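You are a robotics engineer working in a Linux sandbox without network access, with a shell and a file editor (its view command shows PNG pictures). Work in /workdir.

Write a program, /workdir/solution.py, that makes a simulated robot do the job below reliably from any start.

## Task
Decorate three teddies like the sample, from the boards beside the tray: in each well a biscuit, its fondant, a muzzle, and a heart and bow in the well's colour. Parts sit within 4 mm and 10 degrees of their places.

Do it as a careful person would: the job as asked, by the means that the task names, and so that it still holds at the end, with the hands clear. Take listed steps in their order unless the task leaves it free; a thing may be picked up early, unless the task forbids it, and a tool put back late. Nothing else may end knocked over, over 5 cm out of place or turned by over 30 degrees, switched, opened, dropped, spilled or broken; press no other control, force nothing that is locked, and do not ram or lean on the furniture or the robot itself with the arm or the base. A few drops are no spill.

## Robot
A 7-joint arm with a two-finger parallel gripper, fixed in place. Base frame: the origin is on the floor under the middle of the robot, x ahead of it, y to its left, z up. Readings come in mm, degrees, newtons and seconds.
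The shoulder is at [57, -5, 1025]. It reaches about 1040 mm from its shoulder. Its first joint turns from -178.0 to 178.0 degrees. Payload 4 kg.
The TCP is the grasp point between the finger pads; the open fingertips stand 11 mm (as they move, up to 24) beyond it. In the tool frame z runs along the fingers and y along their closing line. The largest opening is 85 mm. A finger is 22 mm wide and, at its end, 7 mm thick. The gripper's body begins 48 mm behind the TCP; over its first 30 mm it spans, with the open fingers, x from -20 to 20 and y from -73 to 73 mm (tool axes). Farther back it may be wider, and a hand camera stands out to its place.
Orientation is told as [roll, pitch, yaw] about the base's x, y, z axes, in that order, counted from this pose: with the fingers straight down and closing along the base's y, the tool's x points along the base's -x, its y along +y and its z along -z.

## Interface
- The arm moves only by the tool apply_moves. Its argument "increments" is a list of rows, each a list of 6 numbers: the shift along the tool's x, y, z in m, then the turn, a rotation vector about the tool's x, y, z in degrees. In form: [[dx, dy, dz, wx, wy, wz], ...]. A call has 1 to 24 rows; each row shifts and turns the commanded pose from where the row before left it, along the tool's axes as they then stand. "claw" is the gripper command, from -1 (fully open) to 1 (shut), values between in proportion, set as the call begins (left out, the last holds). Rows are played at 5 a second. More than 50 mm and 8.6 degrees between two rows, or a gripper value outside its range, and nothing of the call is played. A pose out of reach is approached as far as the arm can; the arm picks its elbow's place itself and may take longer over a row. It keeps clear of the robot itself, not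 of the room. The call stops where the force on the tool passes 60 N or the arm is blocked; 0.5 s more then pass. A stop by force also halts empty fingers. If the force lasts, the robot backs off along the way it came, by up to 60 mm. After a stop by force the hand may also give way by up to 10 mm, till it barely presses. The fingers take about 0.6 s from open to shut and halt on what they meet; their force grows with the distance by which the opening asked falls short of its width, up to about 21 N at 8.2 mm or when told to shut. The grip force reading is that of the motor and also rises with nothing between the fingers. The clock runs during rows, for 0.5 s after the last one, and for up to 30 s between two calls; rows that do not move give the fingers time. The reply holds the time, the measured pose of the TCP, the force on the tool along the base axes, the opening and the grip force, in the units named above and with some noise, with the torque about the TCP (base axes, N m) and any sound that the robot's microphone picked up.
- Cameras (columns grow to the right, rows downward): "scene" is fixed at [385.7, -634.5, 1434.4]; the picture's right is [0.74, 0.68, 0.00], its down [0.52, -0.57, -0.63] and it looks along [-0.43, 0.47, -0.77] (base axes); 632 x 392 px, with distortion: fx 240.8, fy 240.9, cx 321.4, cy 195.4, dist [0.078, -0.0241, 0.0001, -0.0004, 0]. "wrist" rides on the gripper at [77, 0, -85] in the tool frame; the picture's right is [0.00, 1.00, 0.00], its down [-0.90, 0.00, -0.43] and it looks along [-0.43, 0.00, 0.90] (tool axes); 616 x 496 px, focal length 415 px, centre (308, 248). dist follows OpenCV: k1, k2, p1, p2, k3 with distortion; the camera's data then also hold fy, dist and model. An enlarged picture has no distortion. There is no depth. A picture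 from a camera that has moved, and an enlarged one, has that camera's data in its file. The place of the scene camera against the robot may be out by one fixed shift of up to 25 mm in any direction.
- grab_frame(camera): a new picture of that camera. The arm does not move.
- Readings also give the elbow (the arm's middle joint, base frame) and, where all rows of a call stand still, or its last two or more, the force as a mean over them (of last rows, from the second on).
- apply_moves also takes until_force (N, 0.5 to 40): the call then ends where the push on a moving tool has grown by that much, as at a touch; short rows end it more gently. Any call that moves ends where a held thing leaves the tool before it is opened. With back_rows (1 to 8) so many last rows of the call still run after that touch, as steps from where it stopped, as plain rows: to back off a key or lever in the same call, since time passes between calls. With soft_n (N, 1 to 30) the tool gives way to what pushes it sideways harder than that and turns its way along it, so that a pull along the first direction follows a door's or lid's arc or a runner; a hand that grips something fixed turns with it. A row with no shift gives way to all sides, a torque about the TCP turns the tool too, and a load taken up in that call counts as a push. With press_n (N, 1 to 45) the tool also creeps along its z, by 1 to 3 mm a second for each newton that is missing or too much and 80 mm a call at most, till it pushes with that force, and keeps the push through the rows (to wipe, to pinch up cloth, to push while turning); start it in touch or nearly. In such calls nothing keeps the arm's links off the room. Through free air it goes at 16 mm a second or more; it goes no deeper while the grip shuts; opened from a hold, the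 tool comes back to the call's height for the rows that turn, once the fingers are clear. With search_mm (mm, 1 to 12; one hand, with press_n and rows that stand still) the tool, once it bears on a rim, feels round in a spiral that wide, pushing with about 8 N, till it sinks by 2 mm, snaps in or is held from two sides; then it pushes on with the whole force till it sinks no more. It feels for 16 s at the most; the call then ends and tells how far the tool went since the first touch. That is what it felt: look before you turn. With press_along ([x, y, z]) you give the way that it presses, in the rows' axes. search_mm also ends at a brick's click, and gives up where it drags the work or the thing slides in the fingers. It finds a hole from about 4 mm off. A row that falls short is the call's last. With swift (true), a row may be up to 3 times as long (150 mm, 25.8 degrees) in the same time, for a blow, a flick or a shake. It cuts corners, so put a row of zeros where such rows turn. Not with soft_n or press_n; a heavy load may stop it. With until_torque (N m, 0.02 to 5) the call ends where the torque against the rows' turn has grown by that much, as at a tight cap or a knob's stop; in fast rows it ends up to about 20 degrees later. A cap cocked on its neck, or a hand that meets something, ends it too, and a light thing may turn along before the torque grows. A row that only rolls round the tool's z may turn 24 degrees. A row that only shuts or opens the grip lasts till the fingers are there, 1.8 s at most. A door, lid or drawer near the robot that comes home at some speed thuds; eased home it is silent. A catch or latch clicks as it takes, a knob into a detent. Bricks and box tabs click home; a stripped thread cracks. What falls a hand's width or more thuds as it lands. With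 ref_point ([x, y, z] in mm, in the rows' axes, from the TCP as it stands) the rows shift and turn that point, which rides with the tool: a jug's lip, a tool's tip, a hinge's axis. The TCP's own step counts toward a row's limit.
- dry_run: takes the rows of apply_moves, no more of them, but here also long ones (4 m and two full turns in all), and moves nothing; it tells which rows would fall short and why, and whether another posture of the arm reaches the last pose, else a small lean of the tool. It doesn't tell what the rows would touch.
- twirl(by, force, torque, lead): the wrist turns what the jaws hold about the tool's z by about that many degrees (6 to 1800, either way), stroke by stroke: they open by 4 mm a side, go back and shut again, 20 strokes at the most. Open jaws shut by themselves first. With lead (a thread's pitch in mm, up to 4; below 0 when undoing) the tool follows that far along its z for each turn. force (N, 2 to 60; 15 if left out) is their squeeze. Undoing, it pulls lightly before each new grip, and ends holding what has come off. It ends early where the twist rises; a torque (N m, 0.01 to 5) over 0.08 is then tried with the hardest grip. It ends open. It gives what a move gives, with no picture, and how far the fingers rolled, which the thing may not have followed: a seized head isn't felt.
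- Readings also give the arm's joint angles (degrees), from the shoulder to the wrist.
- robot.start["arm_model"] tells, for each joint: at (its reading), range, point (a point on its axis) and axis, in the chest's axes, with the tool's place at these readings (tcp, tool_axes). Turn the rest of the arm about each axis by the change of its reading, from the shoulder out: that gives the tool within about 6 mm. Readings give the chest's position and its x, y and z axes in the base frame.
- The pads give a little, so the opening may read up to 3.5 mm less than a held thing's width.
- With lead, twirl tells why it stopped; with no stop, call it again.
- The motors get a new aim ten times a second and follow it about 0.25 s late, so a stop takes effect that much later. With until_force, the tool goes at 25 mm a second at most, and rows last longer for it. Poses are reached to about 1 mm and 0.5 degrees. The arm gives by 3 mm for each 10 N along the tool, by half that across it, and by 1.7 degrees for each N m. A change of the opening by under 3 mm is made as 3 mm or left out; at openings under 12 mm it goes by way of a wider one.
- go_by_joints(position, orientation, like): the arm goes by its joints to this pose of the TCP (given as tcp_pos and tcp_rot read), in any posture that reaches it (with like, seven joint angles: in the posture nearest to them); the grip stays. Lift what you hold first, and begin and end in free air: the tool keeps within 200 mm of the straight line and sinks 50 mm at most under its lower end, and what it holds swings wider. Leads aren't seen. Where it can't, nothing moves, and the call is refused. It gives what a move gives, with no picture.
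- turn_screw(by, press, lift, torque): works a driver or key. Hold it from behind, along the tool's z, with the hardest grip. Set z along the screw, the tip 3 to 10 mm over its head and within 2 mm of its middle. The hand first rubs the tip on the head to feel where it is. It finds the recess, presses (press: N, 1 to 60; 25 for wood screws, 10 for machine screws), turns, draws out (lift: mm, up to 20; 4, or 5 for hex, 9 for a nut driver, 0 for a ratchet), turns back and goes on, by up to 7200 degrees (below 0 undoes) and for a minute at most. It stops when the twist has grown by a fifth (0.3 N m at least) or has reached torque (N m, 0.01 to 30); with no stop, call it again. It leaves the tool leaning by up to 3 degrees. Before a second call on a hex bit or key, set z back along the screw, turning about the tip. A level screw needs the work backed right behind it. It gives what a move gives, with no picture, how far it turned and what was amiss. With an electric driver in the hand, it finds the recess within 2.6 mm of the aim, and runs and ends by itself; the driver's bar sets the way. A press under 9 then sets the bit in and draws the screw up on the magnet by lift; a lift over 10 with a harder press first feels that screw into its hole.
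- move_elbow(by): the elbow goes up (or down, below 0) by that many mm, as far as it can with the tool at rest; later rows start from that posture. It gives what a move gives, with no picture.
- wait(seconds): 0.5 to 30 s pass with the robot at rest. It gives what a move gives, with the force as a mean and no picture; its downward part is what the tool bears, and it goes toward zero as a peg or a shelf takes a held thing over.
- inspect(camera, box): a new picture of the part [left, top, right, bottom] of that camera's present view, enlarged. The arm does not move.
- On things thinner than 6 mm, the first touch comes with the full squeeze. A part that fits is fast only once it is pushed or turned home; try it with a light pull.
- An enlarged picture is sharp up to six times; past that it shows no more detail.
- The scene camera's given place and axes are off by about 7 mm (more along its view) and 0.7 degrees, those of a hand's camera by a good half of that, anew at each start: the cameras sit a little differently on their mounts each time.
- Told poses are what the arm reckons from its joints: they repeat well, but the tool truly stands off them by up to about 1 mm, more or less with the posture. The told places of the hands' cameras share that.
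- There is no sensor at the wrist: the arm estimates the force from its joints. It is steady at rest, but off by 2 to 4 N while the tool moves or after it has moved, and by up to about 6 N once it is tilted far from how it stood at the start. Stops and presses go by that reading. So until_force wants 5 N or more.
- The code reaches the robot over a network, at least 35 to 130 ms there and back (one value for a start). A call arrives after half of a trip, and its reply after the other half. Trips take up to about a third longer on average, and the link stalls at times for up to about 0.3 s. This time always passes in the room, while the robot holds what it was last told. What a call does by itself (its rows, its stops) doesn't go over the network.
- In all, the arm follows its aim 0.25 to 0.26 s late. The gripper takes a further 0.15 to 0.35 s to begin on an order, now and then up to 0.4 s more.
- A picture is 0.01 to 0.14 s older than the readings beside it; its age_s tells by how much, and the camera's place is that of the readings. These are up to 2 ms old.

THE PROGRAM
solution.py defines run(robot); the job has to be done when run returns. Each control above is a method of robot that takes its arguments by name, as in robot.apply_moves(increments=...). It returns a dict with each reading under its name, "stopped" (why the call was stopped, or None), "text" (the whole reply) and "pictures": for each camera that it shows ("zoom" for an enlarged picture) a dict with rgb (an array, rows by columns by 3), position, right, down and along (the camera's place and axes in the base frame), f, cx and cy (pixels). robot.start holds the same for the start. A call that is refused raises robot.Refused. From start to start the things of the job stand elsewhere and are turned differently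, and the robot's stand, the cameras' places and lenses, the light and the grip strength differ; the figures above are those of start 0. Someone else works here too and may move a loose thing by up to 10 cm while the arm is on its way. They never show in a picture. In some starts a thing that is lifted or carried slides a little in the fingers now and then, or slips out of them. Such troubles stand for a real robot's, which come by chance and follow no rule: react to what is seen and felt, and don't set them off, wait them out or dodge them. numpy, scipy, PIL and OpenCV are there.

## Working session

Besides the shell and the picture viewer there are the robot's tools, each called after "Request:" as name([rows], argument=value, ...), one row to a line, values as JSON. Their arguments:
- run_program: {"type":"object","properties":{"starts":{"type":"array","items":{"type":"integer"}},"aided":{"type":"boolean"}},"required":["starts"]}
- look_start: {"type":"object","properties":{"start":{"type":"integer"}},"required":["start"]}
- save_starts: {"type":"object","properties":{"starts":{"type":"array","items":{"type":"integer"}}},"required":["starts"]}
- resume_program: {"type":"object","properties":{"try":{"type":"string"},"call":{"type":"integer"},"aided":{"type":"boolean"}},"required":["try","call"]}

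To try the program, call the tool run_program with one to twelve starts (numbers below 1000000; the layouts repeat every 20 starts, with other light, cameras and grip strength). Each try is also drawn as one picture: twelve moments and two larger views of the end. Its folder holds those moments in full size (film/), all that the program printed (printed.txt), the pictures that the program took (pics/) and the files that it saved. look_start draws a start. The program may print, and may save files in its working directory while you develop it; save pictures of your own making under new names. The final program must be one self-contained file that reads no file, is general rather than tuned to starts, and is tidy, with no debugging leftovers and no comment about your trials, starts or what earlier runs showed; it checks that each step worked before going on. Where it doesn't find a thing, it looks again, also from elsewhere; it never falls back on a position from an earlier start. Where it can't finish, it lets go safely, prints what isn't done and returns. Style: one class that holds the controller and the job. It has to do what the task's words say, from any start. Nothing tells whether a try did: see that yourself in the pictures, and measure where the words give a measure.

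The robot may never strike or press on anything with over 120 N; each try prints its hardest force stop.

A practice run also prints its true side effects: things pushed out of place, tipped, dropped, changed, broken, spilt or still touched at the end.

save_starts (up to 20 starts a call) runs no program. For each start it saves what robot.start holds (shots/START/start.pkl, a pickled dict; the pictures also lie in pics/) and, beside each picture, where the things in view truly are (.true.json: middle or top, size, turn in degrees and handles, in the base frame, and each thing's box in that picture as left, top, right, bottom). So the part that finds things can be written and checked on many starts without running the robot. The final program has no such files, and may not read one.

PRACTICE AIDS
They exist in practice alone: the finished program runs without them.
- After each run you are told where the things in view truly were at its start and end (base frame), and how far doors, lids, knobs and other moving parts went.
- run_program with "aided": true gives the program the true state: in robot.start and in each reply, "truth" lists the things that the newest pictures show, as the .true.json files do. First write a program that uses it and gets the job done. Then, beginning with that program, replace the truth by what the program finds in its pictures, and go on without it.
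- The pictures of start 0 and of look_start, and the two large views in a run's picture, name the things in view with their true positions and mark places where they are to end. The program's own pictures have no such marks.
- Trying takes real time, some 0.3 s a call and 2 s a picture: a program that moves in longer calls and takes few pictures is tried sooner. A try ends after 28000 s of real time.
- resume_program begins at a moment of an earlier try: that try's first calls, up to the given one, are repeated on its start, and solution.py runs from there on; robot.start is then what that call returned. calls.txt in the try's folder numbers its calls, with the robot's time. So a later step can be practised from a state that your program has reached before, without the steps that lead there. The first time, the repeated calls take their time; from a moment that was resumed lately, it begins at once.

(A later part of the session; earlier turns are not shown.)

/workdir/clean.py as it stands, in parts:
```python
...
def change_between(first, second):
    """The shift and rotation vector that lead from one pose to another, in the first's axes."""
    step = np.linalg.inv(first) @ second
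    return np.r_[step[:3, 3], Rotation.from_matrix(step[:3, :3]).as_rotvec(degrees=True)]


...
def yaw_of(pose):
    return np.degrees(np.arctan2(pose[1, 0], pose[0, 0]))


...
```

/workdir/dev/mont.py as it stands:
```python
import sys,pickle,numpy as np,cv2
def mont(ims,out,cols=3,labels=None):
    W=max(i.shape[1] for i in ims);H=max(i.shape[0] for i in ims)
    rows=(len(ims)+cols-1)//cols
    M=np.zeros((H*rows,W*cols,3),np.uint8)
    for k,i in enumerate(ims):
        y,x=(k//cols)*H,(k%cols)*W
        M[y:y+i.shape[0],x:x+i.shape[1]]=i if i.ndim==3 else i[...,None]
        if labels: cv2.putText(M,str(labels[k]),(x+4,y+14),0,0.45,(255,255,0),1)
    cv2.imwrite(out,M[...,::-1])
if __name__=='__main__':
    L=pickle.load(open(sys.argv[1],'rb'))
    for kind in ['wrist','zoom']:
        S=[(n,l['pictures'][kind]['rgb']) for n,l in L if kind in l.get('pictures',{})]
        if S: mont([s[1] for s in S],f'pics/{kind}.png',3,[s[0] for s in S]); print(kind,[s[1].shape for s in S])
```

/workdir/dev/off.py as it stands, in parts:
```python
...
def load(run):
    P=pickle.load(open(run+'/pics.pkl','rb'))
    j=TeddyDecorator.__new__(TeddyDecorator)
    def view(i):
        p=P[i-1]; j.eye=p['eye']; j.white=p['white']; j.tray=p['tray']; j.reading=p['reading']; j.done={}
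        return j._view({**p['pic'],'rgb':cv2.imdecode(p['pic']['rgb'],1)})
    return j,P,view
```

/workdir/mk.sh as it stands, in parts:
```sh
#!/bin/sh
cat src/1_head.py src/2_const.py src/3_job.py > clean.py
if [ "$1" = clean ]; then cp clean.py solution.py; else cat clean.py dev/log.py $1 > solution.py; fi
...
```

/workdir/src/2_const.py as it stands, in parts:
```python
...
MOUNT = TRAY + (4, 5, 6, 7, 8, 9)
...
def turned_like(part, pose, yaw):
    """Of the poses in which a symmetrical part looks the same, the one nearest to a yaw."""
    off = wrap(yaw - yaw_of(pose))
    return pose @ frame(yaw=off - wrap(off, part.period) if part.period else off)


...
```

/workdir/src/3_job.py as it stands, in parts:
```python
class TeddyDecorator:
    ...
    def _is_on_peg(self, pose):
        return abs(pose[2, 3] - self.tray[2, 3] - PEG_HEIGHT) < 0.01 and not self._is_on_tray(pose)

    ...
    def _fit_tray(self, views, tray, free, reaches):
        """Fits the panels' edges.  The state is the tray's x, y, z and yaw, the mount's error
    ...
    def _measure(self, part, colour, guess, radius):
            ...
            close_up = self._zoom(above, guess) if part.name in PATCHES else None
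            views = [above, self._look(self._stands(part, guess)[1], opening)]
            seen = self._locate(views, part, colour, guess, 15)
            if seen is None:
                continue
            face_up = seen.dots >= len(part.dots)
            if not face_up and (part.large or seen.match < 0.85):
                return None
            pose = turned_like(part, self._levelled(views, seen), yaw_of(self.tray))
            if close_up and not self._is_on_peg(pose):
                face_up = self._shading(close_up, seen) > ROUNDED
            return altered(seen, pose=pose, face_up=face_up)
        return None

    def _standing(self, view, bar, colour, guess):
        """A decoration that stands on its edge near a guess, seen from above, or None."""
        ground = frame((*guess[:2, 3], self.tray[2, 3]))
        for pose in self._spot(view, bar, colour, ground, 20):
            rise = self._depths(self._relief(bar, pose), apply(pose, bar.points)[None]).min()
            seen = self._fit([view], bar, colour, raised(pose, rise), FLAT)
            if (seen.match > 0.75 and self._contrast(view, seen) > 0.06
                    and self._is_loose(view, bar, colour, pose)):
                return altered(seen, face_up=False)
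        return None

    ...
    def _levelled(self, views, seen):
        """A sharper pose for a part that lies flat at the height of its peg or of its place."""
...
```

Request:
run_program(starts=[126,127,128,129,130,131,132,133], aided=true)

```text
start 126: the program ran to its end; ended at 624 s after 459 calls; force stops 0; side effects: none; picture: runs/037_start126/film.png
truly, at the start (base frame, mm): teddy tray middle [438.0, 437.0, 754.0], turned -48.0 degrees; bare teddy biscuit middle [195.0, 714.0, 765.0], turned -45.0 degrees; fondant teddy cover middle [594.0, 303.0, 764.0], turned -41.0 degrees; sugar muzzle middle [185.0, 588.0, 764.0], turned -45.0 degrees; tummy heart middle [649.0, 148.0, 764.0], turned -41.0 degrees; sugar bow middle [538.0, 204.0, 765.0], turned -41.0 degrees; bare teddy biscuit middle [253.0, 656.0, 765.0], turned -45.0 degrees; fondant teddy cover middle [656.0, 250.0, 764.0], turned -41.0 degrees; sugar muzzle middle [216.0, 556.0, 764.0], turned -45.0 degrees; tummy heart middle [527.0, 252.0, 764.0], turned -41.0 degrees; sugar bow middle [599.0, 152.0, 765.0], turned -41.0 degrees; bare teddy biscuit middle [311.0, 598.0, 765.0], turned -45.0 degrees; fondant teddy cover middle [719.0, 196.0, 764.0], turned -41.0 degrees; sugar muzzle middle [248.0, 524.0, 764.0], turned -45.0 degrees; tummy heart middle [588.0, 200.0, 764.0], turned -41.0 degrees; sugar bow middle [660.0, 99.0, 764.0], turned -41.0 degrees
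truly, at the end (base frame, mm): teddy tray middle [450.0, 465.0, 754.0], turned -48.0 degrees; bare teddy biscuit middle [396.0, 533.0, 758.0], turned -48.0 degrees; fondant teddy cover middle [397.0, 533.0, 763.0], turned -47.0 degrees; sugar muzzle middle [401.0, 537.0, 767.0], turned -44.0 degrees; tummy heart middle [384.0, 522.0, 767.0], turned -50.0 degrees; sugar bow middle [413.0, 547.0, 767.0], turned -46.0 degrees; bare teddy biscuit middle [454.0, 468.0, 758.0], turned -48.0 degrees; fondant teddy cover middle [454.0, 468.0, 763.0], turned -48.0 degrees; sugar muzzle middle [458.0, 473.0, 767.0], turned -44.0 degrees; tummy heart middle [442.0, 458.0, 767.0], turned -51.0 degrees; sugar bow middle [470.0, 483.0, 767.0], turned 135.0 degrees; bare teddy biscuit middle [511.0, 405.0, 758.0], turned -48.0 degrees; fondant teddy cover middle [511.0, 405.0, 763.0], turned -48.0 degrees; sugar muzzle middle [516.0, 409.0, 767.0], turned -44.0 degrees; tummy heart middle [499.0, 394.0, 767.0], turned -50.0 degrees; sugar bow middle [528.0, 420.0, 767.0], turned -48.0 degrees
truly, parts that move: kitchen scale tare button slides from 0 (shut) to 2 (open) mm: -0 at the start, -0 to -0 on the way, -0 at the end; pink gift box lid turns from 0 (shut) to 125 (open) degrees: -0 at the start, -0 to -0 on the way, -0 at the end
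All three teddies are decorated.
worst [2.1 3.  0. ] 
cpu 48 pics 114 notes 8 slips 1

start 127: the program ran to its end; ended at 529 s after 382 calls; force stops 0; side effects: none; picture: runs/037_start127/film.png
truly, at the start (base frame, mm): teddy tray middle [525.0, 380.0, 754.0], turned -44.0 degrees; bare teddy biscuit middle [270.0, 639.0, 765.0], turned -49.0 degrees; fondant teddy cover middle [675.0, 214.0, 764.0], turned -39.0 degrees; sugar muzzle middle [251.0, 514.0, 764.0], turned -49.0 degrees; tummy heart middle [735.0, 61.0, 764.0], turned -39.0 degrees; sugar bow middle [623.0, 113.0, 765.0], turned -39.0 degrees; bare teddy biscuit middle [324.0, 577.0, 765.0], turned -49.0 degrees; fondant teddy cover middle [739.0, 163.0, 764.0], turned -39.0 degrees; sugar muzzle middle [280.0, 480.0, 764.0], turned -49.0 degrees; tummy heart middle [610.0, 161.0, 764.0], turned -39.0 degrees; bare teddy biscuit middle [378.0, 515.0, 765.0], turned -49.0 degrees; fondant teddy cover middle [803.0, 111.0, 764.0], turned -39.0 degrees; sugar muzzle middle [310.0, 446.0, 764.0], turned -49.0 degrees; tummy heart middle [672.0, 111.0, 764.0], turned -39.0 degrees; biscuit board middle [285.0, 543.0, 756.0], turned -49.0 degrees; sample teddy middle [200.0, 576.0, 763.0], turned -49.0 degrees
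truly, at the end (base frame, mm): teddy tray middle [525.0, 380.0, 754.0], turned -44.0 degrees; bare teddy biscuit middle [467.0, 443.0, 758.0], turned -44.0 degrees; fondant teddy cover middle [467.0, 443.0, 763.0], turned -44.0 degrees; sugar muzzle middle [471.0, 447.0, 767.0], turned -51.0 degrees; tummy heart middle [455.0, 431.0, 767.0], turned -45.0 degrees; sugar bow middle [482.0, 459.0, 767.0], turned -43.0 degrees; bare teddy biscuit middle [528.0, 383.0, 758.0], turned -44.0 degrees; fondant teddy cover middle [529.0, 383.0, 763.0], turned -44.0 degrees; sugar muzzle middle [534.0, 388.0, 767.0], turned -51.0 degrees; tummy heart middle [518.0, 371.0, 767.0], turned -45.0 degrees; sugar bow middle [544.0, 399.0, 767.0], turned -43.0 degrees; bare teddy biscuit middle [589.0, 323.0, 758.0], turned -44.0 degrees; fondant teddy cover middle [590.0, 323.0, 763.0], turned -44.0 degrees; sugar muzzle middle [594.0, 328.0, 767.0], turned -50.0 degrees; tummy heart middle [579.0, 312.0, 767.0], turned -45.0 degrees; sugar bow middle [605.0, 339.0, 767.0], turned -43.0 degrees
truly, parts that move: kitchen scale tare button slides from 0 (shut) to 2 (open) mm: -0 at the start, -0 to -0 on the way, -0 at the end
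All three teddies are decorated.
worst [1.4 1.  0. ] 
cpu 40 pics 96 notes 0 slips 0

start 128: the program ran to its end; ended at 514 s after 373 calls; force stops 0; side effects: none; picture: runs/037_start128/film.png
truly, at the start (base frame, mm): teddy tray middle [552.0, 323.0, 754.0], turned -58.0 degrees; bare teddy biscuit middle [300.0, 614.0, 765.0], turned -51.0 degrees; fondant teddy cover middle [705.0, 179.0, 764.0], turned -38.0 degrees; sugar muzzle middle [277.0, 489.0, 764.0], turned -51.0 degrees; tummy heart middle [768.0, 27.0, 764.0], turned -38.0 degrees; sugar bow middle [654.0, 77.0, 765.0], turned -38.0 degrees; bare teddy biscuit middle [352.0, 550.0, 765.0], turned -51.0 degrees; fondant teddy cover middle [770.0, 129.0, 764.0], turned -38.0 degrees; sugar muzzle middle [306.0, 454.0, 764.0], turned -51.0 degrees; tummy heart middle [641.0, 125.0, 764.0], turned -38.0 degrees; sugar bow middle [718.0, 28.0, 765.0], turned -38.0 degrees; bare teddy biscuit middle [404.0, 487.0, 765.0], turned -51.0 degrees; fondant teddy cover middle [835.0, 79.0, 764.0], turned -38.0 degrees; sugar muzzle middle [335.0, 419.0, 764.0], turned -51.0 degrees; tummy heart middle [704.0, 76.0, 764.0], turned -38.0 degrees; sugar bow middle [781.0, -21.0, 764.0], turned -38.0 degrees
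truly, at the end (base frame, mm): teddy tray middle [552.0, 323.0, 754.0], turned -58.0 degrees; bare teddy biscuit middle [511.0, 398.0, 758.0], turned -59.0 degrees; fondant teddy cover middle [511.0, 398.0, 763.0], turned -59.0 degrees; sugar muzzle middle [517.0, 402.0, 767.0], turned -50.0 degrees; tummy heart middle [497.0, 390.0, 767.0], turned -59.0 degrees; sugar bow middle [530.0, 410.0, 767.0], turned -57.0 degrees; bare teddy biscuit middle [555.0, 325.0, 758.0], turned -58.0 degrees; fondant teddy cover middle [556.0, 325.0, 763.0], turned -58.0 degrees; sugar muzzle middle [561.0, 328.0, 767.0], turned -48.0 degrees; tummy heart middle [542.0, 317.0, 767.0], turned -61.0 degrees; sugar bow middle [575.0, 337.0, 767.0], turned -58.0 degrees; bare teddy biscuit middle [600.0, 252.0, 758.0], turned -59.0 degrees; fondant teddy cover middle [601.0, 253.0, 763.0], turned -58.0 degrees; sugar muzzle middle [606.0, 255.0, 767.0], turned -48.0 degrees; tummy heart middle [587.0, 244.0, 767.0], turned -59.0 degrees; sugar bow middle [620.0, 264.0, 767.0], turned -58.0 degrees
truly, parts that move: pink gift box lid turns from 0 (shut) to 125 (open) degrees: -0 at the start, -0 to -0 on the way, -0 at the end; kitchen scale tare button slides from 0 (shut) to 2 (open) mm: -0 at the start, -0 to -0 on the way, -0 at the end
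All three teddies are decorated.
worst [1.3 3.  0. ] 
cpu 41 pics 99 notes 2 slips 0

start 129: the program ran to its end; ended at 538 s after 395 calls; force stops 0; side effects: none; picture: runs/037_start129/film.png
truly, at the start (base frame, mm): teddy tray middle [438.0, 395.0, 754.0], turned -47.0 degrees; bare teddy biscuit middle [176.0, 655.0, 765.0], turned -41.0 degrees; fondant teddy cover middle [620.0, 229.0, 764.0], turned -49.0 degrees; sugar muzzle middle [175.0, 528.0, 764.0], turned -41.0 degrees; tummy heart middle [652.0, 68.0, 764.0], turned -49.0 degrees; sugar bow middle [550.0, 139.0, 765.0], turned -49.0 degrees; bare teddy biscuit middle [238.0, 601.0, 765.0], turned -41.0 degrees; fondant teddy cover middle [674.0, 167.0, 764.0], turned -49.0 degrees; sugar muzzle middle [209.0, 499.0, 764.0], turned -41.0 degrees; tummy heart middle [547.0, 188.0, 764.0], turned -49.0 degrees; sugar bow middle [603.0, 78.0, 765.0], turned -49.0 degrees; bare teddy biscuit middle [300.0, 548.0, 765.0], turned -41.0 degrees; fondant teddy cover middle [728.0, 106.0, 764.0], turned -49.0 degrees; sugar muzzle middle [243.0, 469.0, 764.0], turned -41.0 degrees; tummy heart middle [599.0, 128.0, 764.0], turned -49.0 degrees; drying board middle [635.0, 133.0, 756.0], turned -49.0 degrees
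truly, at the end (base frame, mm): teddy tray middle [428.0, 328.0, 754.0], turned -46.0 degrees; bare teddy biscuit middle [371.0, 394.0, 758.0], turned -46.0 degrees; fondant teddy cover middle [371.0, 394.0, 763.0], turned -46.0 degrees; sugar muzzle middle [376.0, 398.0, 767.0], turned -39.0 degrees; tummy heart middle [359.0, 383.0, 767.0], turned -48.0 degrees; sugar bow middle [387.0, 409.0, 767.0], turned -46.0 degrees; bare teddy biscuit middle [431.0, 332.0, 758.0], turned -46.0 degrees; fondant teddy cover middle [431.0, 332.0, 763.0], turned -46.0 degrees; sugar muzzle middle [436.0, 336.0, 767.0], turned -40.0 degrees; tummy heart middle [420.0, 321.0, 767.0], turned -48.0 degrees; sugar bow middle [447.0, 347.0, 767.0], turned -46.0 degrees; bare teddy biscuit middle [490.0, 269.0, 758.0], turned -46.0 degrees; fondant teddy cover middle [490.0, 269.0, 763.0], turned -46.0 degrees; sugar muzzle middle [495.0, 273.0, 767.0], turned -39.0 degrees; tummy heart middle [478.0, 258.0, 767.0], turned -47.0 degrees; sugar bow middle [507.0, 284.0, 767.0], turned -46.0 degrees
truly, parts that move: pink gift box lid turns from 0 (shut) to 125 (open) degrees: -0 at the start, -0 to -0 on the way, -0 at the end; kitchen scale tare button slides from 0 (shut) to 2 (open) mm: -0 at the start, -0 to -0 on the way, -0 at the end
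All three teddies are decorated.
worst [1.5 2.  0. ] 
cpu 46 pics 105 notes 2 slips 0

start 130: the program ran to its end; ended at 515 s after 389 calls; force stops 0; side effects: none; picture: runs/037_start130/film.png
truly, at the start (base frame, mm): teddy tray middle [446.0, 383.0, 754.0], turned -43.0 degrees; bare teddy biscuit middle [191.0, 646.0, 765.0], turned -42.0 degrees; fondant teddy cover middle [601.0, 219.0, 764.0], turned -40.0 degrees; sugar bow middle [545.0, 119.0, 765.0], turned -40.0 degrees; bare teddy biscuit middle [252.0, 591.0, 765.0], turned -42.0 degrees; fondant teddy cover middle [663.0, 166.0, 764.0], turned -40.0 degrees; sugar muzzle middle [220.0, 489.0, 764.0], turned -42.0 degrees; tummy heart middle [534.0, 168.0, 764.0], turned -40.0 degrees; bare teddy biscuit middle [313.0, 536.0, 765.0], turned -42.0 degrees; fondant teddy cover middle [726.0, 113.0, 764.0], turned -40.0 degrees; sugar muzzle middle [254.0, 459.0, 764.0], turned -42.0 degrees; sugar bow middle [667.0, 16.0, 764.0], turned -40.0 degrees; biscuit board middle [217.0, 552.0, 756.0], turned -42.0 degrees; sample teddy middle [129.0, 574.0, 763.0], turned -42.0 degrees; rolling pin middle [643.0, 416.0, 763.0], turned 170.0 degrees
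truly, at the end (base frame, mm): teddy tray middle [446.0, 383.0, 754.0], turned -43.0 degrees; bare teddy biscuit middle [385.0, 445.0, 758.0], turned -45.0 degrees; fondant teddy cover middle [386.0, 445.0, 763.0], turned -45.0 degrees; sugar muzzle middle [390.0, 449.0, 767.0], turned -43.0 degrees; tummy heart middle [374.0, 433.0, 767.0], turned -45.0 degrees; sugar bow middle [401.0, 461.0, 767.0], turned -44.0 degrees; bare teddy biscuit middle [449.0, 386.0, 758.0], turned -43.0 degrees; fondant teddy cover middle [449.0, 387.0, 763.0], turned -44.0 degrees; sugar muzzle middle [453.0, 392.0, 767.0], turned -42.0 degrees; tummy heart middle [437.0, 375.0, 767.0], turned -46.0 degrees; sugar bow middle [464.0, 403.0, 767.0], turned -43.0 degrees; bare teddy biscuit middle [511.0, 327.0, 758.0], turned -44.0 degrees; fondant teddy cover middle [511.0, 328.0, 763.0], turned -44.0 degrees; sugar muzzle middle [515.0, 332.0, 767.0], turned -42.0 degrees; tummy heart middle [500.0, 316.0, 767.0], turned -46.0 degrees; sugar bow middle [527.0, 344.0, 767.0], turned -44.0 degrees
truly, parts that move: pink gift box lid turns from 0 (shut) to 125 (open) degrees: -0 at the start, -0 to -0 on the way, -0 at the end; kitchen scale tare button slides from 0 (shut) to 2 (open) mm: -0 at the start, -0 to -0 on the way, -0 at the end
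All three teddies are decorated.
worst [1.5 3.  0. ] 
cpu 41 pics 96 notes 1 slips 0

start 131: the program ran to its end; ended at 505 s after 376 calls; force stops 0; side effects: none; picture: runs/037_start131/film.png
truly, at the start (base frame, mm): teddy tray middle [445.0, 336.0, 754.0], turned -46.0 degrees; bare teddy biscuit middle [160.0, 600.0, 765.0], turned -43.0 degrees; fondant teddy cover middle [573.0, 188.0, 764.0], turned -44.0 degrees; tummy heart middle [618.0, 30.0, 764.0], turned -44.0 degrees; sugar bow middle [511.0, 92.0, 765.0], turned -44.0 degrees; bare teddy biscuit middle [221.0, 545.0, 765.0], turned -43.0 degrees; fondant teddy cover middle [632.0, 131.0, 764.0], turned -44.0 degrees; tummy heart middle [503.0, 142.0, 764.0], turned -44.0 degrees; sugar bow middle [569.0, 37.0, 765.0], turned -44.0 degrees; bare teddy biscuit middle [281.0, 490.0, 765.0], turned -43.0 degrees; fondant teddy cover middle [691.0, 74.0, 764.0], turned -44.0 degrees; tummy heart middle [561.0, 86.0, 764.0], turned -44.0 degrees; sugar bow middle [626.0, -19.0, 764.0], turned -44.0 degrees; rolling pin middle [608.0, 381.0, 763.0], turned 170.0 degrees; drying board middle [596.0, 94.0, 756.0], turned -44.0 degrees; fondant heart middle [669.0, 492.0, 759.0]
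truly, at the end (base frame, mm): teddy tray middle [445.0, 336.0, 754.0], turned -46.0 degrees; bare teddy biscuit middle [388.0, 400.0, 758.0], turned -44.0 degrees; fondant teddy cover middle [388.0, 401.0, 763.0], turned -45.0 degrees; sugar muzzle middle [392.0, 405.0, 767.0], turned -41.0 degrees; tummy heart middle [376.0, 389.0, 767.0], turned -45.0 degrees; sugar bow middle [405.0, 416.0, 767.0], turned -45.0 degrees; bare teddy biscuit middle [448.0, 339.0, 758.0], turned -46.0 degrees; fondant teddy cover middle [448.0, 339.0, 763.0], turned -46.0 degrees; sugar muzzle middle [452.0, 343.0, 767.0], turned -41.0 degrees; tummy heart middle [437.0, 329.0, 767.0], turned -48.0 degrees; sugar bow middle [465.0, 355.0, 767.0], turned -46.0 degrees; bare teddy biscuit middle [508.0, 277.0, 758.0], turned -46.0 degrees; fondant teddy cover middle [508.0, 277.0, 763.0], turned -46.0 degrees; sugar muzzle middle [513.0, 280.0, 767.0], turned -41.0 degrees; tummy heart middle [496.0, 266.0, 767.0], turned -47.0 degrees; sugar bow middle [524.0, 293.0, 767.0], turned -45.0 degrees
truly, parts that move: pink gift box lid turns from 0 (shut) to 125 (open) degrees: -0 at the start, -0 to -0 on the way, -0 at the end; kitchen scale tare button slides from 0 (shut) to 2 (open) mm: -0 at the start, -0 to -0 on the way, -0 at the end
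All three teddies are decorated.
worst [1.8 2.  0. ] 
cpu 40 pics 96 notes 0 slips 0

start 132: the program ran to its end; ended at 600 s after 435 calls; force stops 0; side effects: none; picture: runs/037_start132/film.png
truly, at the start (base frame, mm): teddy tray middle [447.0, 410.0, 754.0], turned -44.0 degrees; bare teddy biscuit middle [211.0, 691.0, 765.0], turned -43.0 degrees; fondant teddy cover middle [652.0, 258.0, 764.0], turned -48.0 degrees; sugar muzzle middle [205.0, 564.0, 764.0], turned -43.0 degrees; tummy heart middle [687.0, 97.0, 764.0], turned -48.0 degrees; sugar bow middle [584.0, 166.0, 765.0], turned -48.0 degrees; bare teddy biscuit middle [271.0, 635.0, 765.0], turned -43.0 degrees; fondant teddy cover middle [708.0, 197.0, 764.0], turned -48.0 degrees; sugar muzzle middle [238.0, 533.0, 764.0], turned -43.0 degrees; tummy heart middle [580.0, 216.0, 764.0], turned -48.0 degrees; sugar bow middle [638.0, 107.0, 765.0], turned -48.0 degrees; bare teddy biscuit middle [331.0, 579.0, 765.0], turned -43.0 degrees; fondant teddy cover middle [763.0, 136.0, 764.0], turned -48.0 degrees; sugar muzzle middle [271.0, 502.0, 764.0], turned -43.0 degrees; tummy heart middle [633.0, 157.0, 764.0], turned -48.0 degrees; sugar bow middle [692.0, 48.0, 764.0], turned -48.0 degrees
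truly, at the end (base frame, mm): teddy tray middle [447.0, 410.0, 754.0], turned -44.0 degrees; bare teddy biscuit middle [388.0, 474.0, 758.0], turned -44.0 degrees; fondant teddy cover middle [389.0, 474.0, 763.0], turned -44.0 degrees; sugar muzzle middle [393.0, 479.0, 767.0], turned -43.0 degrees; tummy heart middle [377.0, 462.0, 767.0], turned -46.0 degrees; sugar bow middle [404.0, 489.0, 767.0], turned -44.0 degrees; bare teddy biscuit middle [451.0, 413.0, 758.0], turned -44.0 degrees; fondant teddy cover middle [451.0, 413.0, 763.0], turned -44.0 degrees; sugar muzzle middle [455.0, 418.0, 767.0], turned -42.0 degrees; tummy heart middle [439.0, 402.0, 767.0], turned -47.0 degrees; sugar bow middle [466.0, 429.0, 767.0], turned -44.0 degrees; bare teddy biscuit middle [512.0, 354.0, 758.0], turned -44.0 degrees; fondant teddy cover middle [512.0, 354.0, 763.0], turned -44.0 degrees; sugar muzzle middle [516.0, 359.0, 767.0], turned -42.0 degrees; tummy heart middle [501.0, 342.0, 767.0], turned -47.0 degrees; sugar bow middle [528.0, 370.0, 767.0], turned -43.0 degrees
truly, parts that move: pink gift box lid turns from 0 (shut) to 125 (open) degrees: -0 at the start, -0 to -0 on the way, -0 at the end; kitchen scale tare button slides from 0 (shut) to 2 (open) mm: -0 at the start, -0 to -0 on the way, -0 at the end
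All three teddies are decorated.
worst [1.8 3.  0. ] 
cpu 42 pics 108 notes 4 slips 1

start 133: the program ran to its end; ended at 484 s after 365 calls; force stops 0; side effects: none; picture: runs/037_start133/film.png
truly, at the start (base frame, mm): teddy tray middle [479.0, 391.0, 754.0], turned -39.0 degrees; bare teddy biscuit middle [235.0, 669.0, 765.0], turned -48.0 degrees; fondant teddy cover middle [641.0, 269.0, 764.0], turned -45.0 degrees; sugar muzzle middle [217.0, 543.0, 764.0], turned -48.0 degrees; bare teddy biscuit middle [289.0, 607.0, 765.0], turned -48.0 degrees; fondant teddy cover middle [699.0, 211.0, 764.0], turned -45.0 degrees; sugar muzzle middle [247.0, 509.0, 764.0], turned -48.0 degrees; tummy heart middle [570.0, 223.0, 764.0], turned -45.0 degrees; bare teddy biscuit middle [344.0, 546.0, 765.0], turned -48.0 degrees; fondant teddy cover middle [757.0, 153.0, 764.0], turned -45.0 degrees; sugar muzzle middle [277.0, 476.0, 764.0], turned -48.0 degrees; tummy heart middle [626.0, 167.0, 764.0], turned -45.0 degrees; biscuit board middle [251.0, 573.0, 756.0], turned -48.0 degrees; sample teddy middle [165.0, 604.0, 763.0], turned -48.0 degrees
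truly, at the end (base frame, mm): teddy tray middle [479.0, 391.0, 754.0], turned -39.0 degrees; bare teddy biscuit middle [414.0, 448.0, 758.0], turned -39.0 degrees; fondant teddy cover middle [414.0, 448.0, 763.0], turned -39.0 degrees; sugar muzzle middle [419.0, 453.0, 767.0], turned -52.0 degrees; tummy heart middle [405.0, 435.0, 767.0], turned -41.0 degrees; sugar bow middle [428.0, 466.0, 767.0], turned -38.0 degrees; bare teddy biscuit middle [482.0, 395.0, 758.0], turned -39.0 degrees; fondant teddy cover middle [481.0, 395.0, 763.0], turned -40.0 degrees; sugar muzzle middle [486.0, 399.0, 767.0], turned -52.0 degrees; tummy heart middle [471.0, 382.0, 767.0], turned -42.0 degrees; sugar bow middle [497.0, 412.0, 767.0], turned -39.0 degrees; bare teddy biscuit middle [549.0, 341.0, 758.0], turned -39.0 degrees; fondant teddy cover middle [548.0, 340.0, 763.0], turned -39.0 degrees; sugar muzzle middle [553.0, 346.0, 767.0], turned -51.0 degrees; tummy heart middle [539.0, 328.0, 767.0], turned -40.0 degrees; sugar bow middle [563.0, 358.0, 767.0], turned -39.0 degrees
truly, parts that move: pink gift box lid turns from 0 (shut) to 125 (open) degrees: -0 at the start, -0 to -0 on the way, -0 at the end; kitchen scale tare button slides from 0 (shut) to 2 (open) mm: -0 at the start, -0 to -0 on the way, -0 at the end
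All three teddies are decorated.
worst [1.4 3.  0. ] 
cpu 40 pics 96 notes 0 slips 0
```

```bash
cd /workdir && python dev/digest.py runs/037_* && grep -h "!!" runs/037_start1{26,28,29,30,32}/log.txt | cut -c1-170; grep -h "grip ask 34.6" runs/037*/log.txt | awk '{printf "%s/%s/%s ",$8,$10,$12}'; python - <<'EOF'
p='src/3_job.py'; s=open(p).read()
a='''            pose = turned_like(part, self._levelled(views, seen), yaw_of(self.tray))
'''
b='''            pose = self._levelled(views, seen)
            pose = turned_like(part, pose, self._heading(pose))
'''
assert a in s; s=s.replace(a,b)
a='''    def _standing(self, view, bar, colour, guess):'''
b='''    def _heading(self, pose):
        """The way that a symmetrical part is taken to face: on a peg like the teddies of its
        board, elsewhere like the tray."""
        teddies = [peg.pose for peg in self.pegs if peg.part.large and self._is_on_peg(pose)]
        return yaw_of(min(teddies, key=partial(gap, pose), default=self.tray))

'''+a
s=s.replace(a,b); open(p,'w').write(s)
EOF
./mk.sh
```

```text
== runs/037_start126
1 bow: S p93(0,t180)down U2 T p99(-5,t0) g0/3.8 =0.9/2
2 bow: =0.1/0
== runs/037_start127
2 bow: =0.4/1
== runs/037_start128
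2 fondant: ?p41(6,t0) g1/4.1 =0.4/0
0 heart: ?p62(7,t0) =0.3/0
2 bow: =0.4/0
== runs/037_start129
0 heart: ?p68() =0.6/-1
2 bow: =0.7/0
== runs/037_start130
2 bow: =0.3/0
== runs/037_start131
2 bow: =0.2/0
== runs/037_start132
0 bow: S p82(0,t90)edge U1 p88(-5,t0) =1.0/0
2 bow: =0.2/1
== runs/037_start133
2 bow: =0.1/0
  47 c21 p8 !! tray moved 31.4 (458.9 460.8 759.0 y-66.2 t0.0) true(450 465 z750-759 y-48 t0)
 208 c131 p39 !!   held fondant [0. 0. 0. 0.] (395.1 531.5 777.6 y-48.0 t0.2) true(396 531 z773-782 y-48 t6) w 37.2
 422 c300 p79 !!   held heart [ 0. -0.  0.  0.] (499.3 394.0 777.2 y-48.0 t0.0) true(499 394 z777-782 y-49 t0) w 17.6
 473 c344 p88 !! stop SLIP [568.2, 231.3, 799.7] 16.4
 473 c344 p88 !!  put failed bow true(579 174 z755-760 y-42 t180)
 483 c355 p93 !!  measure bow None (579.0 173.9 756.0 y-42.0 t0.0) true(579 174 z755-760 y-42 t180)   DOWN
 504 c369 p94 !! TURN 2
 541 c391 p94 !! stop touch [391.4, 396.8, 783.1] 19.5
 219 c142 p41 !!  measure fondant None None true(511 398 z761-764 y-59 t0)  
 331 c222 p62 !!  measure heart None None true(641 125 z762-767 y-38 t0)  
  49 c21 p8 !! tray moved 68.1 (427.5 328.2 755.3 y-46.4 t0.0) true(428 328 z750-759 y-46 t0)
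 359 c242 p68 !!  measure heart None None   
 398 c284 p72 !!   held heart [0. 0. 0. 0.] (500.6 315.4 777.6 y-43.3 t0.4) true(500 316 z777-782 y-44 t0) w 16.8
 421 c298 p76 !! stop SLIP [549.2, 231.2, 800.5] 16.4
 421 c298 p76 !!  put failed bow true(562 206 z755-765 y-71 t90)
 435 c310 p82 !!  measure bow None (564.1 205.3 755.9 y109.0 t0.0) true(562 206 z755-765 y-71 t90)   EDGE
 455 c324 p83 !! TURN 1
37.2/9.8/4.2 37.2/9.3/4.1 37.6/10.6/4.4 37.9/8.8/3.5 37.9/9.6/4.1 38.1/8.6/4.0 37.2/9.4/3.7 37.2/8.4/3.8 37.2/8.8/4.1 37.2/11.4/4.0 37.2/10.0/4.0 36.8/10.4/4.4 37.6/11.1/4.1 37.6/10.7/4.2 37.2/10.7/4.3 37.6/11.5/3.7 37.6/9.7/3.7 37.6/10.3/3.3 36.9/11.8/3.5 36.3/7.9/4.4 37.2/10.9/3.6 
```

```bash
cd /workdir && sed -n 1,6p runs/037_start126/log.txt | cut -c1-200; grep -n -B4 -A8 "measure heart None None" runs/037_start12[89]/log.txt | cut -c19-200; cat dev/show.py dev/off.py; python dev/show.py runs/037_start126 6 7 8
```

```text
   7 c1 p0 swing [56. 16. -2.] [39. 11. -1.] 
  43 c18 p7 stop touch [431.6, 433.1, 782.9] 9.7
  47 c21 p8 !! tray moved 31.4 (458.9 460.8 759.0 y-66.2 t0.0) true(450 465 z750-759 y-48 t0)
  79 c37 p14 stop touch [444.6, 460.5, 778.8] 9.2
  82 c40 p15 cal [-3.06, -4.66, -1.49, -0.04, 0.33, -0.35] (450.5 465.9 754.9 y-47.9 t0.0) true(450 465 z750-759 y-48 t0) [ 0.  -0.   4.9]
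 103 c52 p21   locate fondant (134.9 650.9 763.2 y-44.9 t0.0) m 0.94 dots 4
log.txt-80- 320 c212 p59   held muzzle [ 0.1  0.3 -0.6  0. ] (516.3 402.1 776.2 y-58.9 t0.1) true(517 402 z776-781 y-51 t0) w 13.3
log.txt-81- 328 c220 p61   locate muzzle (515.4 401.8 765.2 y0.0 t0.0) m 0.98 dots 2
log.txt-82- 328 c220 p61  measure muzzle 0 (515.2 401.6 764.3 y-58.4 t0.0) true(517 402 z764-769 y-50 t0) [ 0.3 -0.3  0.3] 
log.txt-83- 328 c220 p61 FILL 0 heart
log.txt:84: 331 c222 p62 !!  measure heart None None true(641 125 z762-767 y-38 t0)  
log.txt-85- 337 c227 p64   locate heart (767.2 28.1 762.4 y-37.7 t0.0) m 0.99 dots 0
log.txt-86- 337 c227 p64  measure heart None (767.2 28.0 762.3 y-37.7 t0.0) true(768 27 z762-766 y-38 t0)  
log.txt-87- 337 c227 p64   choose 0 tilt 0 overlap 5.5 twist 50
log.txt-88- 345 c233 p64   grip ask 14.3 w 18.0 F 9.4 overlap 4.7
log.txt-89- 354 c237 p65   held heart [ 0.4  0.1 -0.2  0. ] (496.6 390.0 776.3 y-58.7 t0.2) true(497 390 z776-781 y-59 t0) w 18.0
log.txt-90- 363 c246 p67   locate heart (496.2 390.3 764.8 y-58.9 t0.0) m 0.99 dots 0
log.txt-91- 363 c246 p67   rim heart pink 0.048 true(497 390 z764-769 y-59 t0)
log.txt-92- 363 c246 p67  measure heart 0 (496.1 390.2 764.3 y-58.9 t0.0) true(497 390 z764-769 y-59 t0) [ 0.  -0.3 -0.2] 

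log.txt-82- 346 c230 p64   held muzzle [-0.3  0.4 -0.8  0. ] (376.1 399.0 777.0 y-46.4 t0.0) true(376 399 z777-782 y-41 t0) w 13.3
log.txt-83- 355 c238 p66   locate muzzle (375.8 397.8 765.4 y0.0 t0.0) m 0.98 dots 2
log.txt-84- 355 c238 p66  measure muzzle 0 (375.6 397.6 764.3 y-46.4 t0.0) true(376 398 z764-769 y-39 t0) [ 0.4 -0.2  0. ] 
log.txt-85- 355 c238 p66 FILL 0 heart
log.txt:86: 359 c242 p68 !!  measure heart None None   
log.txt-87- 365 c247 p70   locate heart (651.6 67.6 761.8 y-48.4 t0.0) m 0.99 dots 0
log.txt-88- 365 c247 p70  measure heart None (651.7 67.7 762.3 y-48.5 t0.0) true(652 68 z762-766 y-49 t0)  
log.txt-89- 365 c247 p70   choose 0 tilt 0 overlap 5.5 twist 35
log.txt-90- 372 c252 p70   grip ask 14.3 w 18.0 F 9.6 overlap 5.6
log.txt-91- 380 c256 p71   held heart [-0.2  0.2 -0.3  0. ] (359.1 382.5 776.8 y-46.7 t0.2) true(359 383 z777-782 y-47 t0) w 18.0
log.txt-92- 391 c267 p73   locate heart (358.9 382.1 764.3 y-47.5 t0.0) m 0.99 dots 0
log.txt-93- 391 c267 p73   rim heart pink 0.053 true(359 383 z764-769 y-48 t0)
log.txt-94- 391 c267 p73  measure heart 0 (358.9 382.1 764.3 y-47.5 t0.0) true(359 383 z764-769 y-48 t0) [ 0.2 -0.6 -1.2] 
import pickle,sys,cv2,numpy as np
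sys.path.insert(0,'dev')
from mont import mont
P=pickle.load(open(sys.argv[1]+'/pics.pkl','rb')); idx=[int(x) for x in sys.argv[2:]]
ims=[(255*(cv2.imdecode(P[i-1]['pic']['rgb'],1)/255)**.75).astype(np.uint8) for i in idx]
mont(ims,'pics/a.png',min(3,len(ims)) if len(ims)!=4 else 2,[f"{i} {P[i-1]['tag']}" for i in idx])
import pickle,sys,cv2,numpy as np,copy
sys.path.insert(0,'.')
from clean import *
np.set_printoptions(suppress=True, precision=1, linewidth=200)
def load(run):
    P=pickle.load(open(run+'/pics.pkl','rb'))
    j=TeddyDecorator.__new__(TeddyDecorator)
    def view(i):
        p=P[i-1]; j.eye=p['eye']; j.white=p['white']; j.tray=p['tray']; j.reading=p['reading']; j.done={}
        return j._view({**p['pic'],'rgb':cv2.imdecode(p['pic']['rgb'],1)})
    return j,P,view
```

View /workdir/pics/a.png

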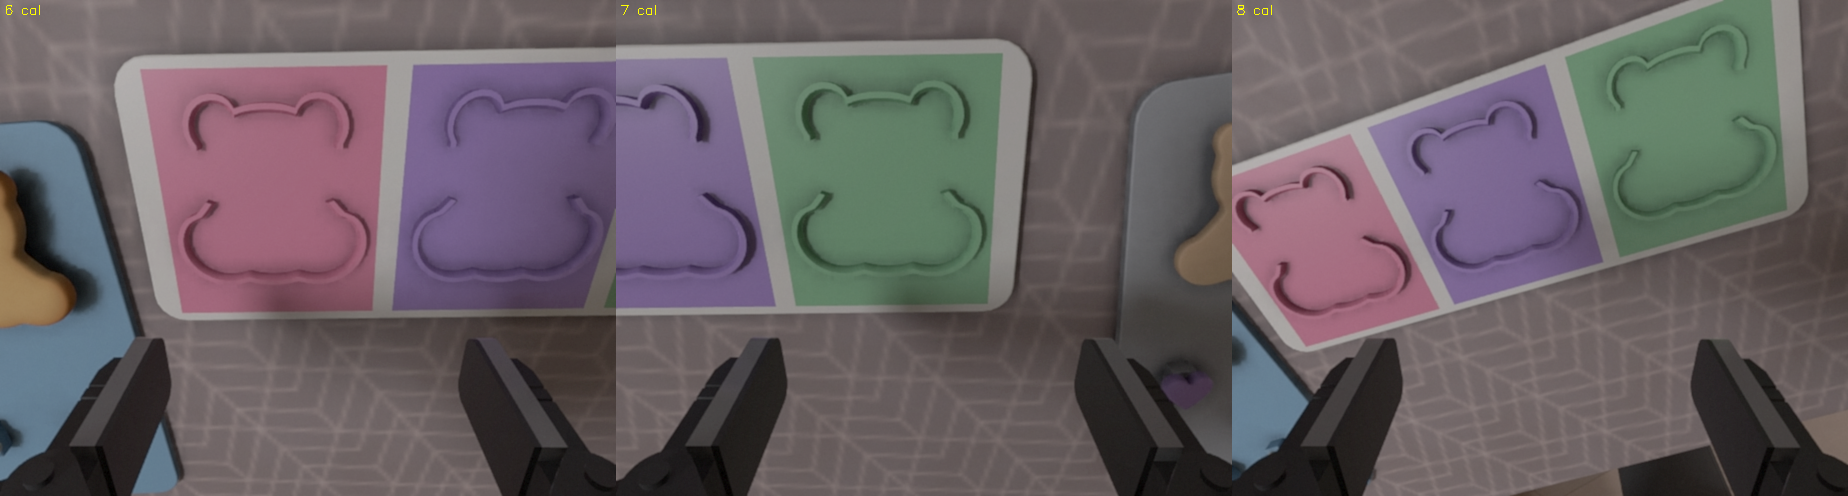

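```bash
cd /workdir && python - <<'EOF'
import sys; sys.path.insert(0,'dev')
from off import *
j,P,view=load('runs/037_start126')
for i in range(5,11):
    p=P[i-1]; t=[x for x in p['truth'] if x['name']=='teddy tray']
    print(i,p['reading']['clock'],p['reading']['tcp_pos'],p['reading']['tcp_rot'],p['tray'][:3,3],round(yaw_of(p['tray']),1),t and (t[0]['centre'],t[0]['yaw']))
for run,i in (('runs/037_start128',62),('runs/037_start129',68)):
    j,P,view=load(run); p=P[i-1]; print(p['reading']['tcp_pos'],[(x['name'],x['centre']) for x in p['truth']][:8])
EOF
sed -n 14,24p runs/037_start126/calls.txt | tr '\n' ';'; python dev/show.py runs/037_start128 62 && cp pics/a.png pics/b.png && python dev/show.py runs/037_start129 68 && python -c "
import cv2,numpy as np
cv2.imwrite('pics/a.png',np.hstack([cv2.imread('pics/b.png'),cv2.imread('pics/a.png')]))"
```

```text
5 32.6 [435.9, 431.8, 843.7] [-0.2, 0.1, -139.2] [436.2 432.3 753.5] -48.9 ([438.0, 437.0, 754.0], -48.0)
6 34.2 [379.0, 497.3, 813.6] [-0.1, 0.1, -139.2] [436.2 432.3 753.5] -48.9 ([450.0, 465.0, 754.0], -48.0)
7 36.1 [492.0, 367.1, 813.2] [-0.2, 0.1, -139.2] [436.2 432.3 753.5] -48.9 ([450.0, 465.0, 754.0], -48.0)
8 46.6 [439.9, 436.3, 849.0] [-0.1, 0.0, -156.4] [440.  436.3 759. ] -66.8 ([450.0, 465.0, 754.0], -48.0)
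9 48.8 [406.0, 437.6, 938.7] [0.1, 25.3, -156.1] [458.9 460.8 759. ] -66.2 ([450.0, 465.0, 754.0], -48.0)
10 56.5 [446.4, 461.8, 842.7] [0.0, -0.1, 131.8] [446.3 461.6 753.2] -48.3 ([450.0, 465.0, 754.0], -48.0)
[464.3, 460.0, 851.1] [('teddy tray', [552.0, 323.0, 754.0]), ('bare teddy biscuit', [511.0, 398.0, 758.0]), ('fondant teddy cover', [511.0, 398.0, 763.0]), ('sugar muzzle', [517.0, 402.0, 767.0]), ('tummy heart', [768.0, 27.0, 764.0]), ('bare teddy biscuit', [555.0, 325.0, 758.0]), ('fondant teddy cover', [556.0, 325.0, 763.0]), ('sugar muzzle', [561.0, 328.0, 767.0])]
[271.6, 392.1, 857.2] [('teddy tray', [428.0, 328.0, 754.0]), ('bare teddy biscuit', [371.0, 394.0, 758.0]), ('fondant teddy cover', [371.0, 394.0, 763.0]), ('sugar muzzle', [376.0, 398.0, 767.0]), ('bare teddy biscuit', [431.0, 332.0, 758.0]), ('fondant teddy cover', [431.0, 332.0, 763.0]), ('sugar muzzle', [436.0, 336.0, 767.0]), ('bare teddy biscuit', [490.0, 269.0, 758.0])]
14 36.1 s apply_moves;15 36.1 s grab_frame;16 38.0 s apply_moves;17 39.3 s apply_moves;18 43.1 s apply_moves;19 44.8 s apply_moves;20 46.6 s apply_moves;21 46.6 s grab_frame;22 48.8 s apply_moves;23 48.9 s grab_frame;24 56.5 s apply_moves;
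```

View /workdir/pics/a.png

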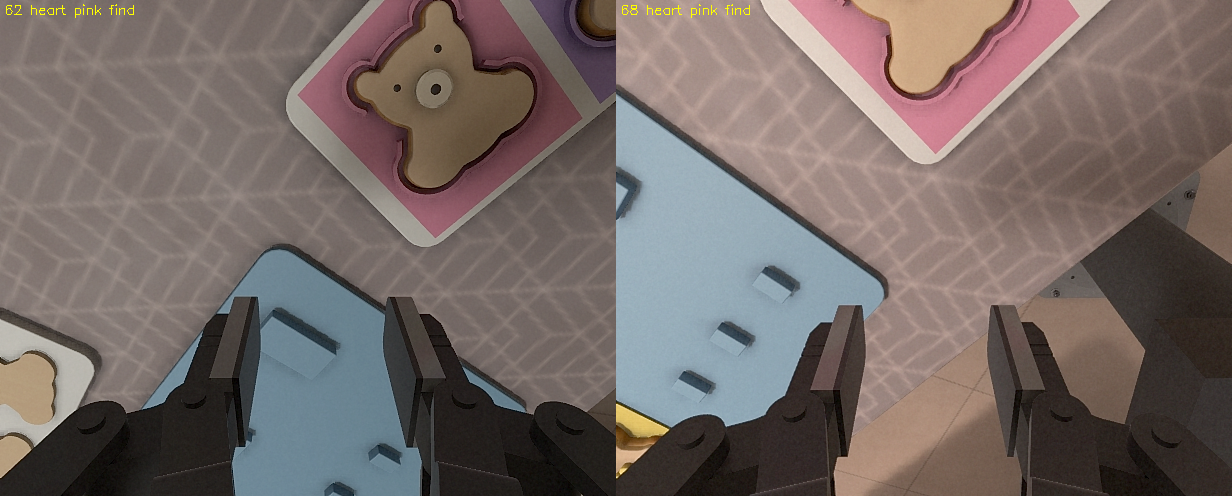

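```bash
cd /workdir && cat > dev/calm.py <<'EOF'
from off import *
import glob
for run in sorted(sum((glob.glob('runs/%s_*'%k) for k in ('018','022','025','027','028','037')),[])):
    try: j,P,view=load(run)
    except Exception: continue
    cal=[i+1 for i,p in enumerate(P) if p['tag']=='cal']
    idx=cal[-6:-1]; views=[view(i) for i in idx]; j.eye=np.eye(4)
    fit=j._fit_tray(views,P[idx[0]-1]['tray'],MOUNT,(16,12,8,5,3,2)); e=change_between(np.eye(4),j.eye)
    print(run[-3:],'%.2f/%.0f/%.1f'%(fit.match,np.linalg.norm(e[:3]),np.linalg.norm(e[3:])),end='  ')
EOF
python dev/calm.py
```

```text
100 0.95/10/1.8  101 0.99/8/1.0  102 0.96/5/0.9  103 0.99/5/0.6  104 0.96/7/1.0  105 1.00/1/0.3  106 1.00/2/0.5  107 1.00/1/2.0  108 0.98/3/1.1  109 1.00/6/0.6  110 0.98/2/0.8  111 0.96/5/1.3  105 1.00/2/0.3  107 1.00/2/0.3  108 1.00/1/0.6  112 1.00/3/0.2  114 1.00/0/0.2  115 1.00/7/0.2  116 1.00/2/0.4  117 1.00/1/0.3  118 1.00/2/0.2  119 1.00/2/0.5  114 1.00/0/0.2  117 1.00/1/0.4  120 1.00/2/0.4  121 1.00/2/0.2  122 1.00/5/0.2  123 1.00/8/0.4  117 1.00/1/0.3  122 1.00/5/0.4  124 1.00/2/0.4  125 1.00/3/0.2  126 1.00/6/0.5  127 1.00/2/0.4  128 1.00/4/0.3  129 1.00/3/0.3  130 1.00/4/0.3  131 1.00/2/0.2  132 1.00/2/0.2  133 1.00/1/0.3  
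```

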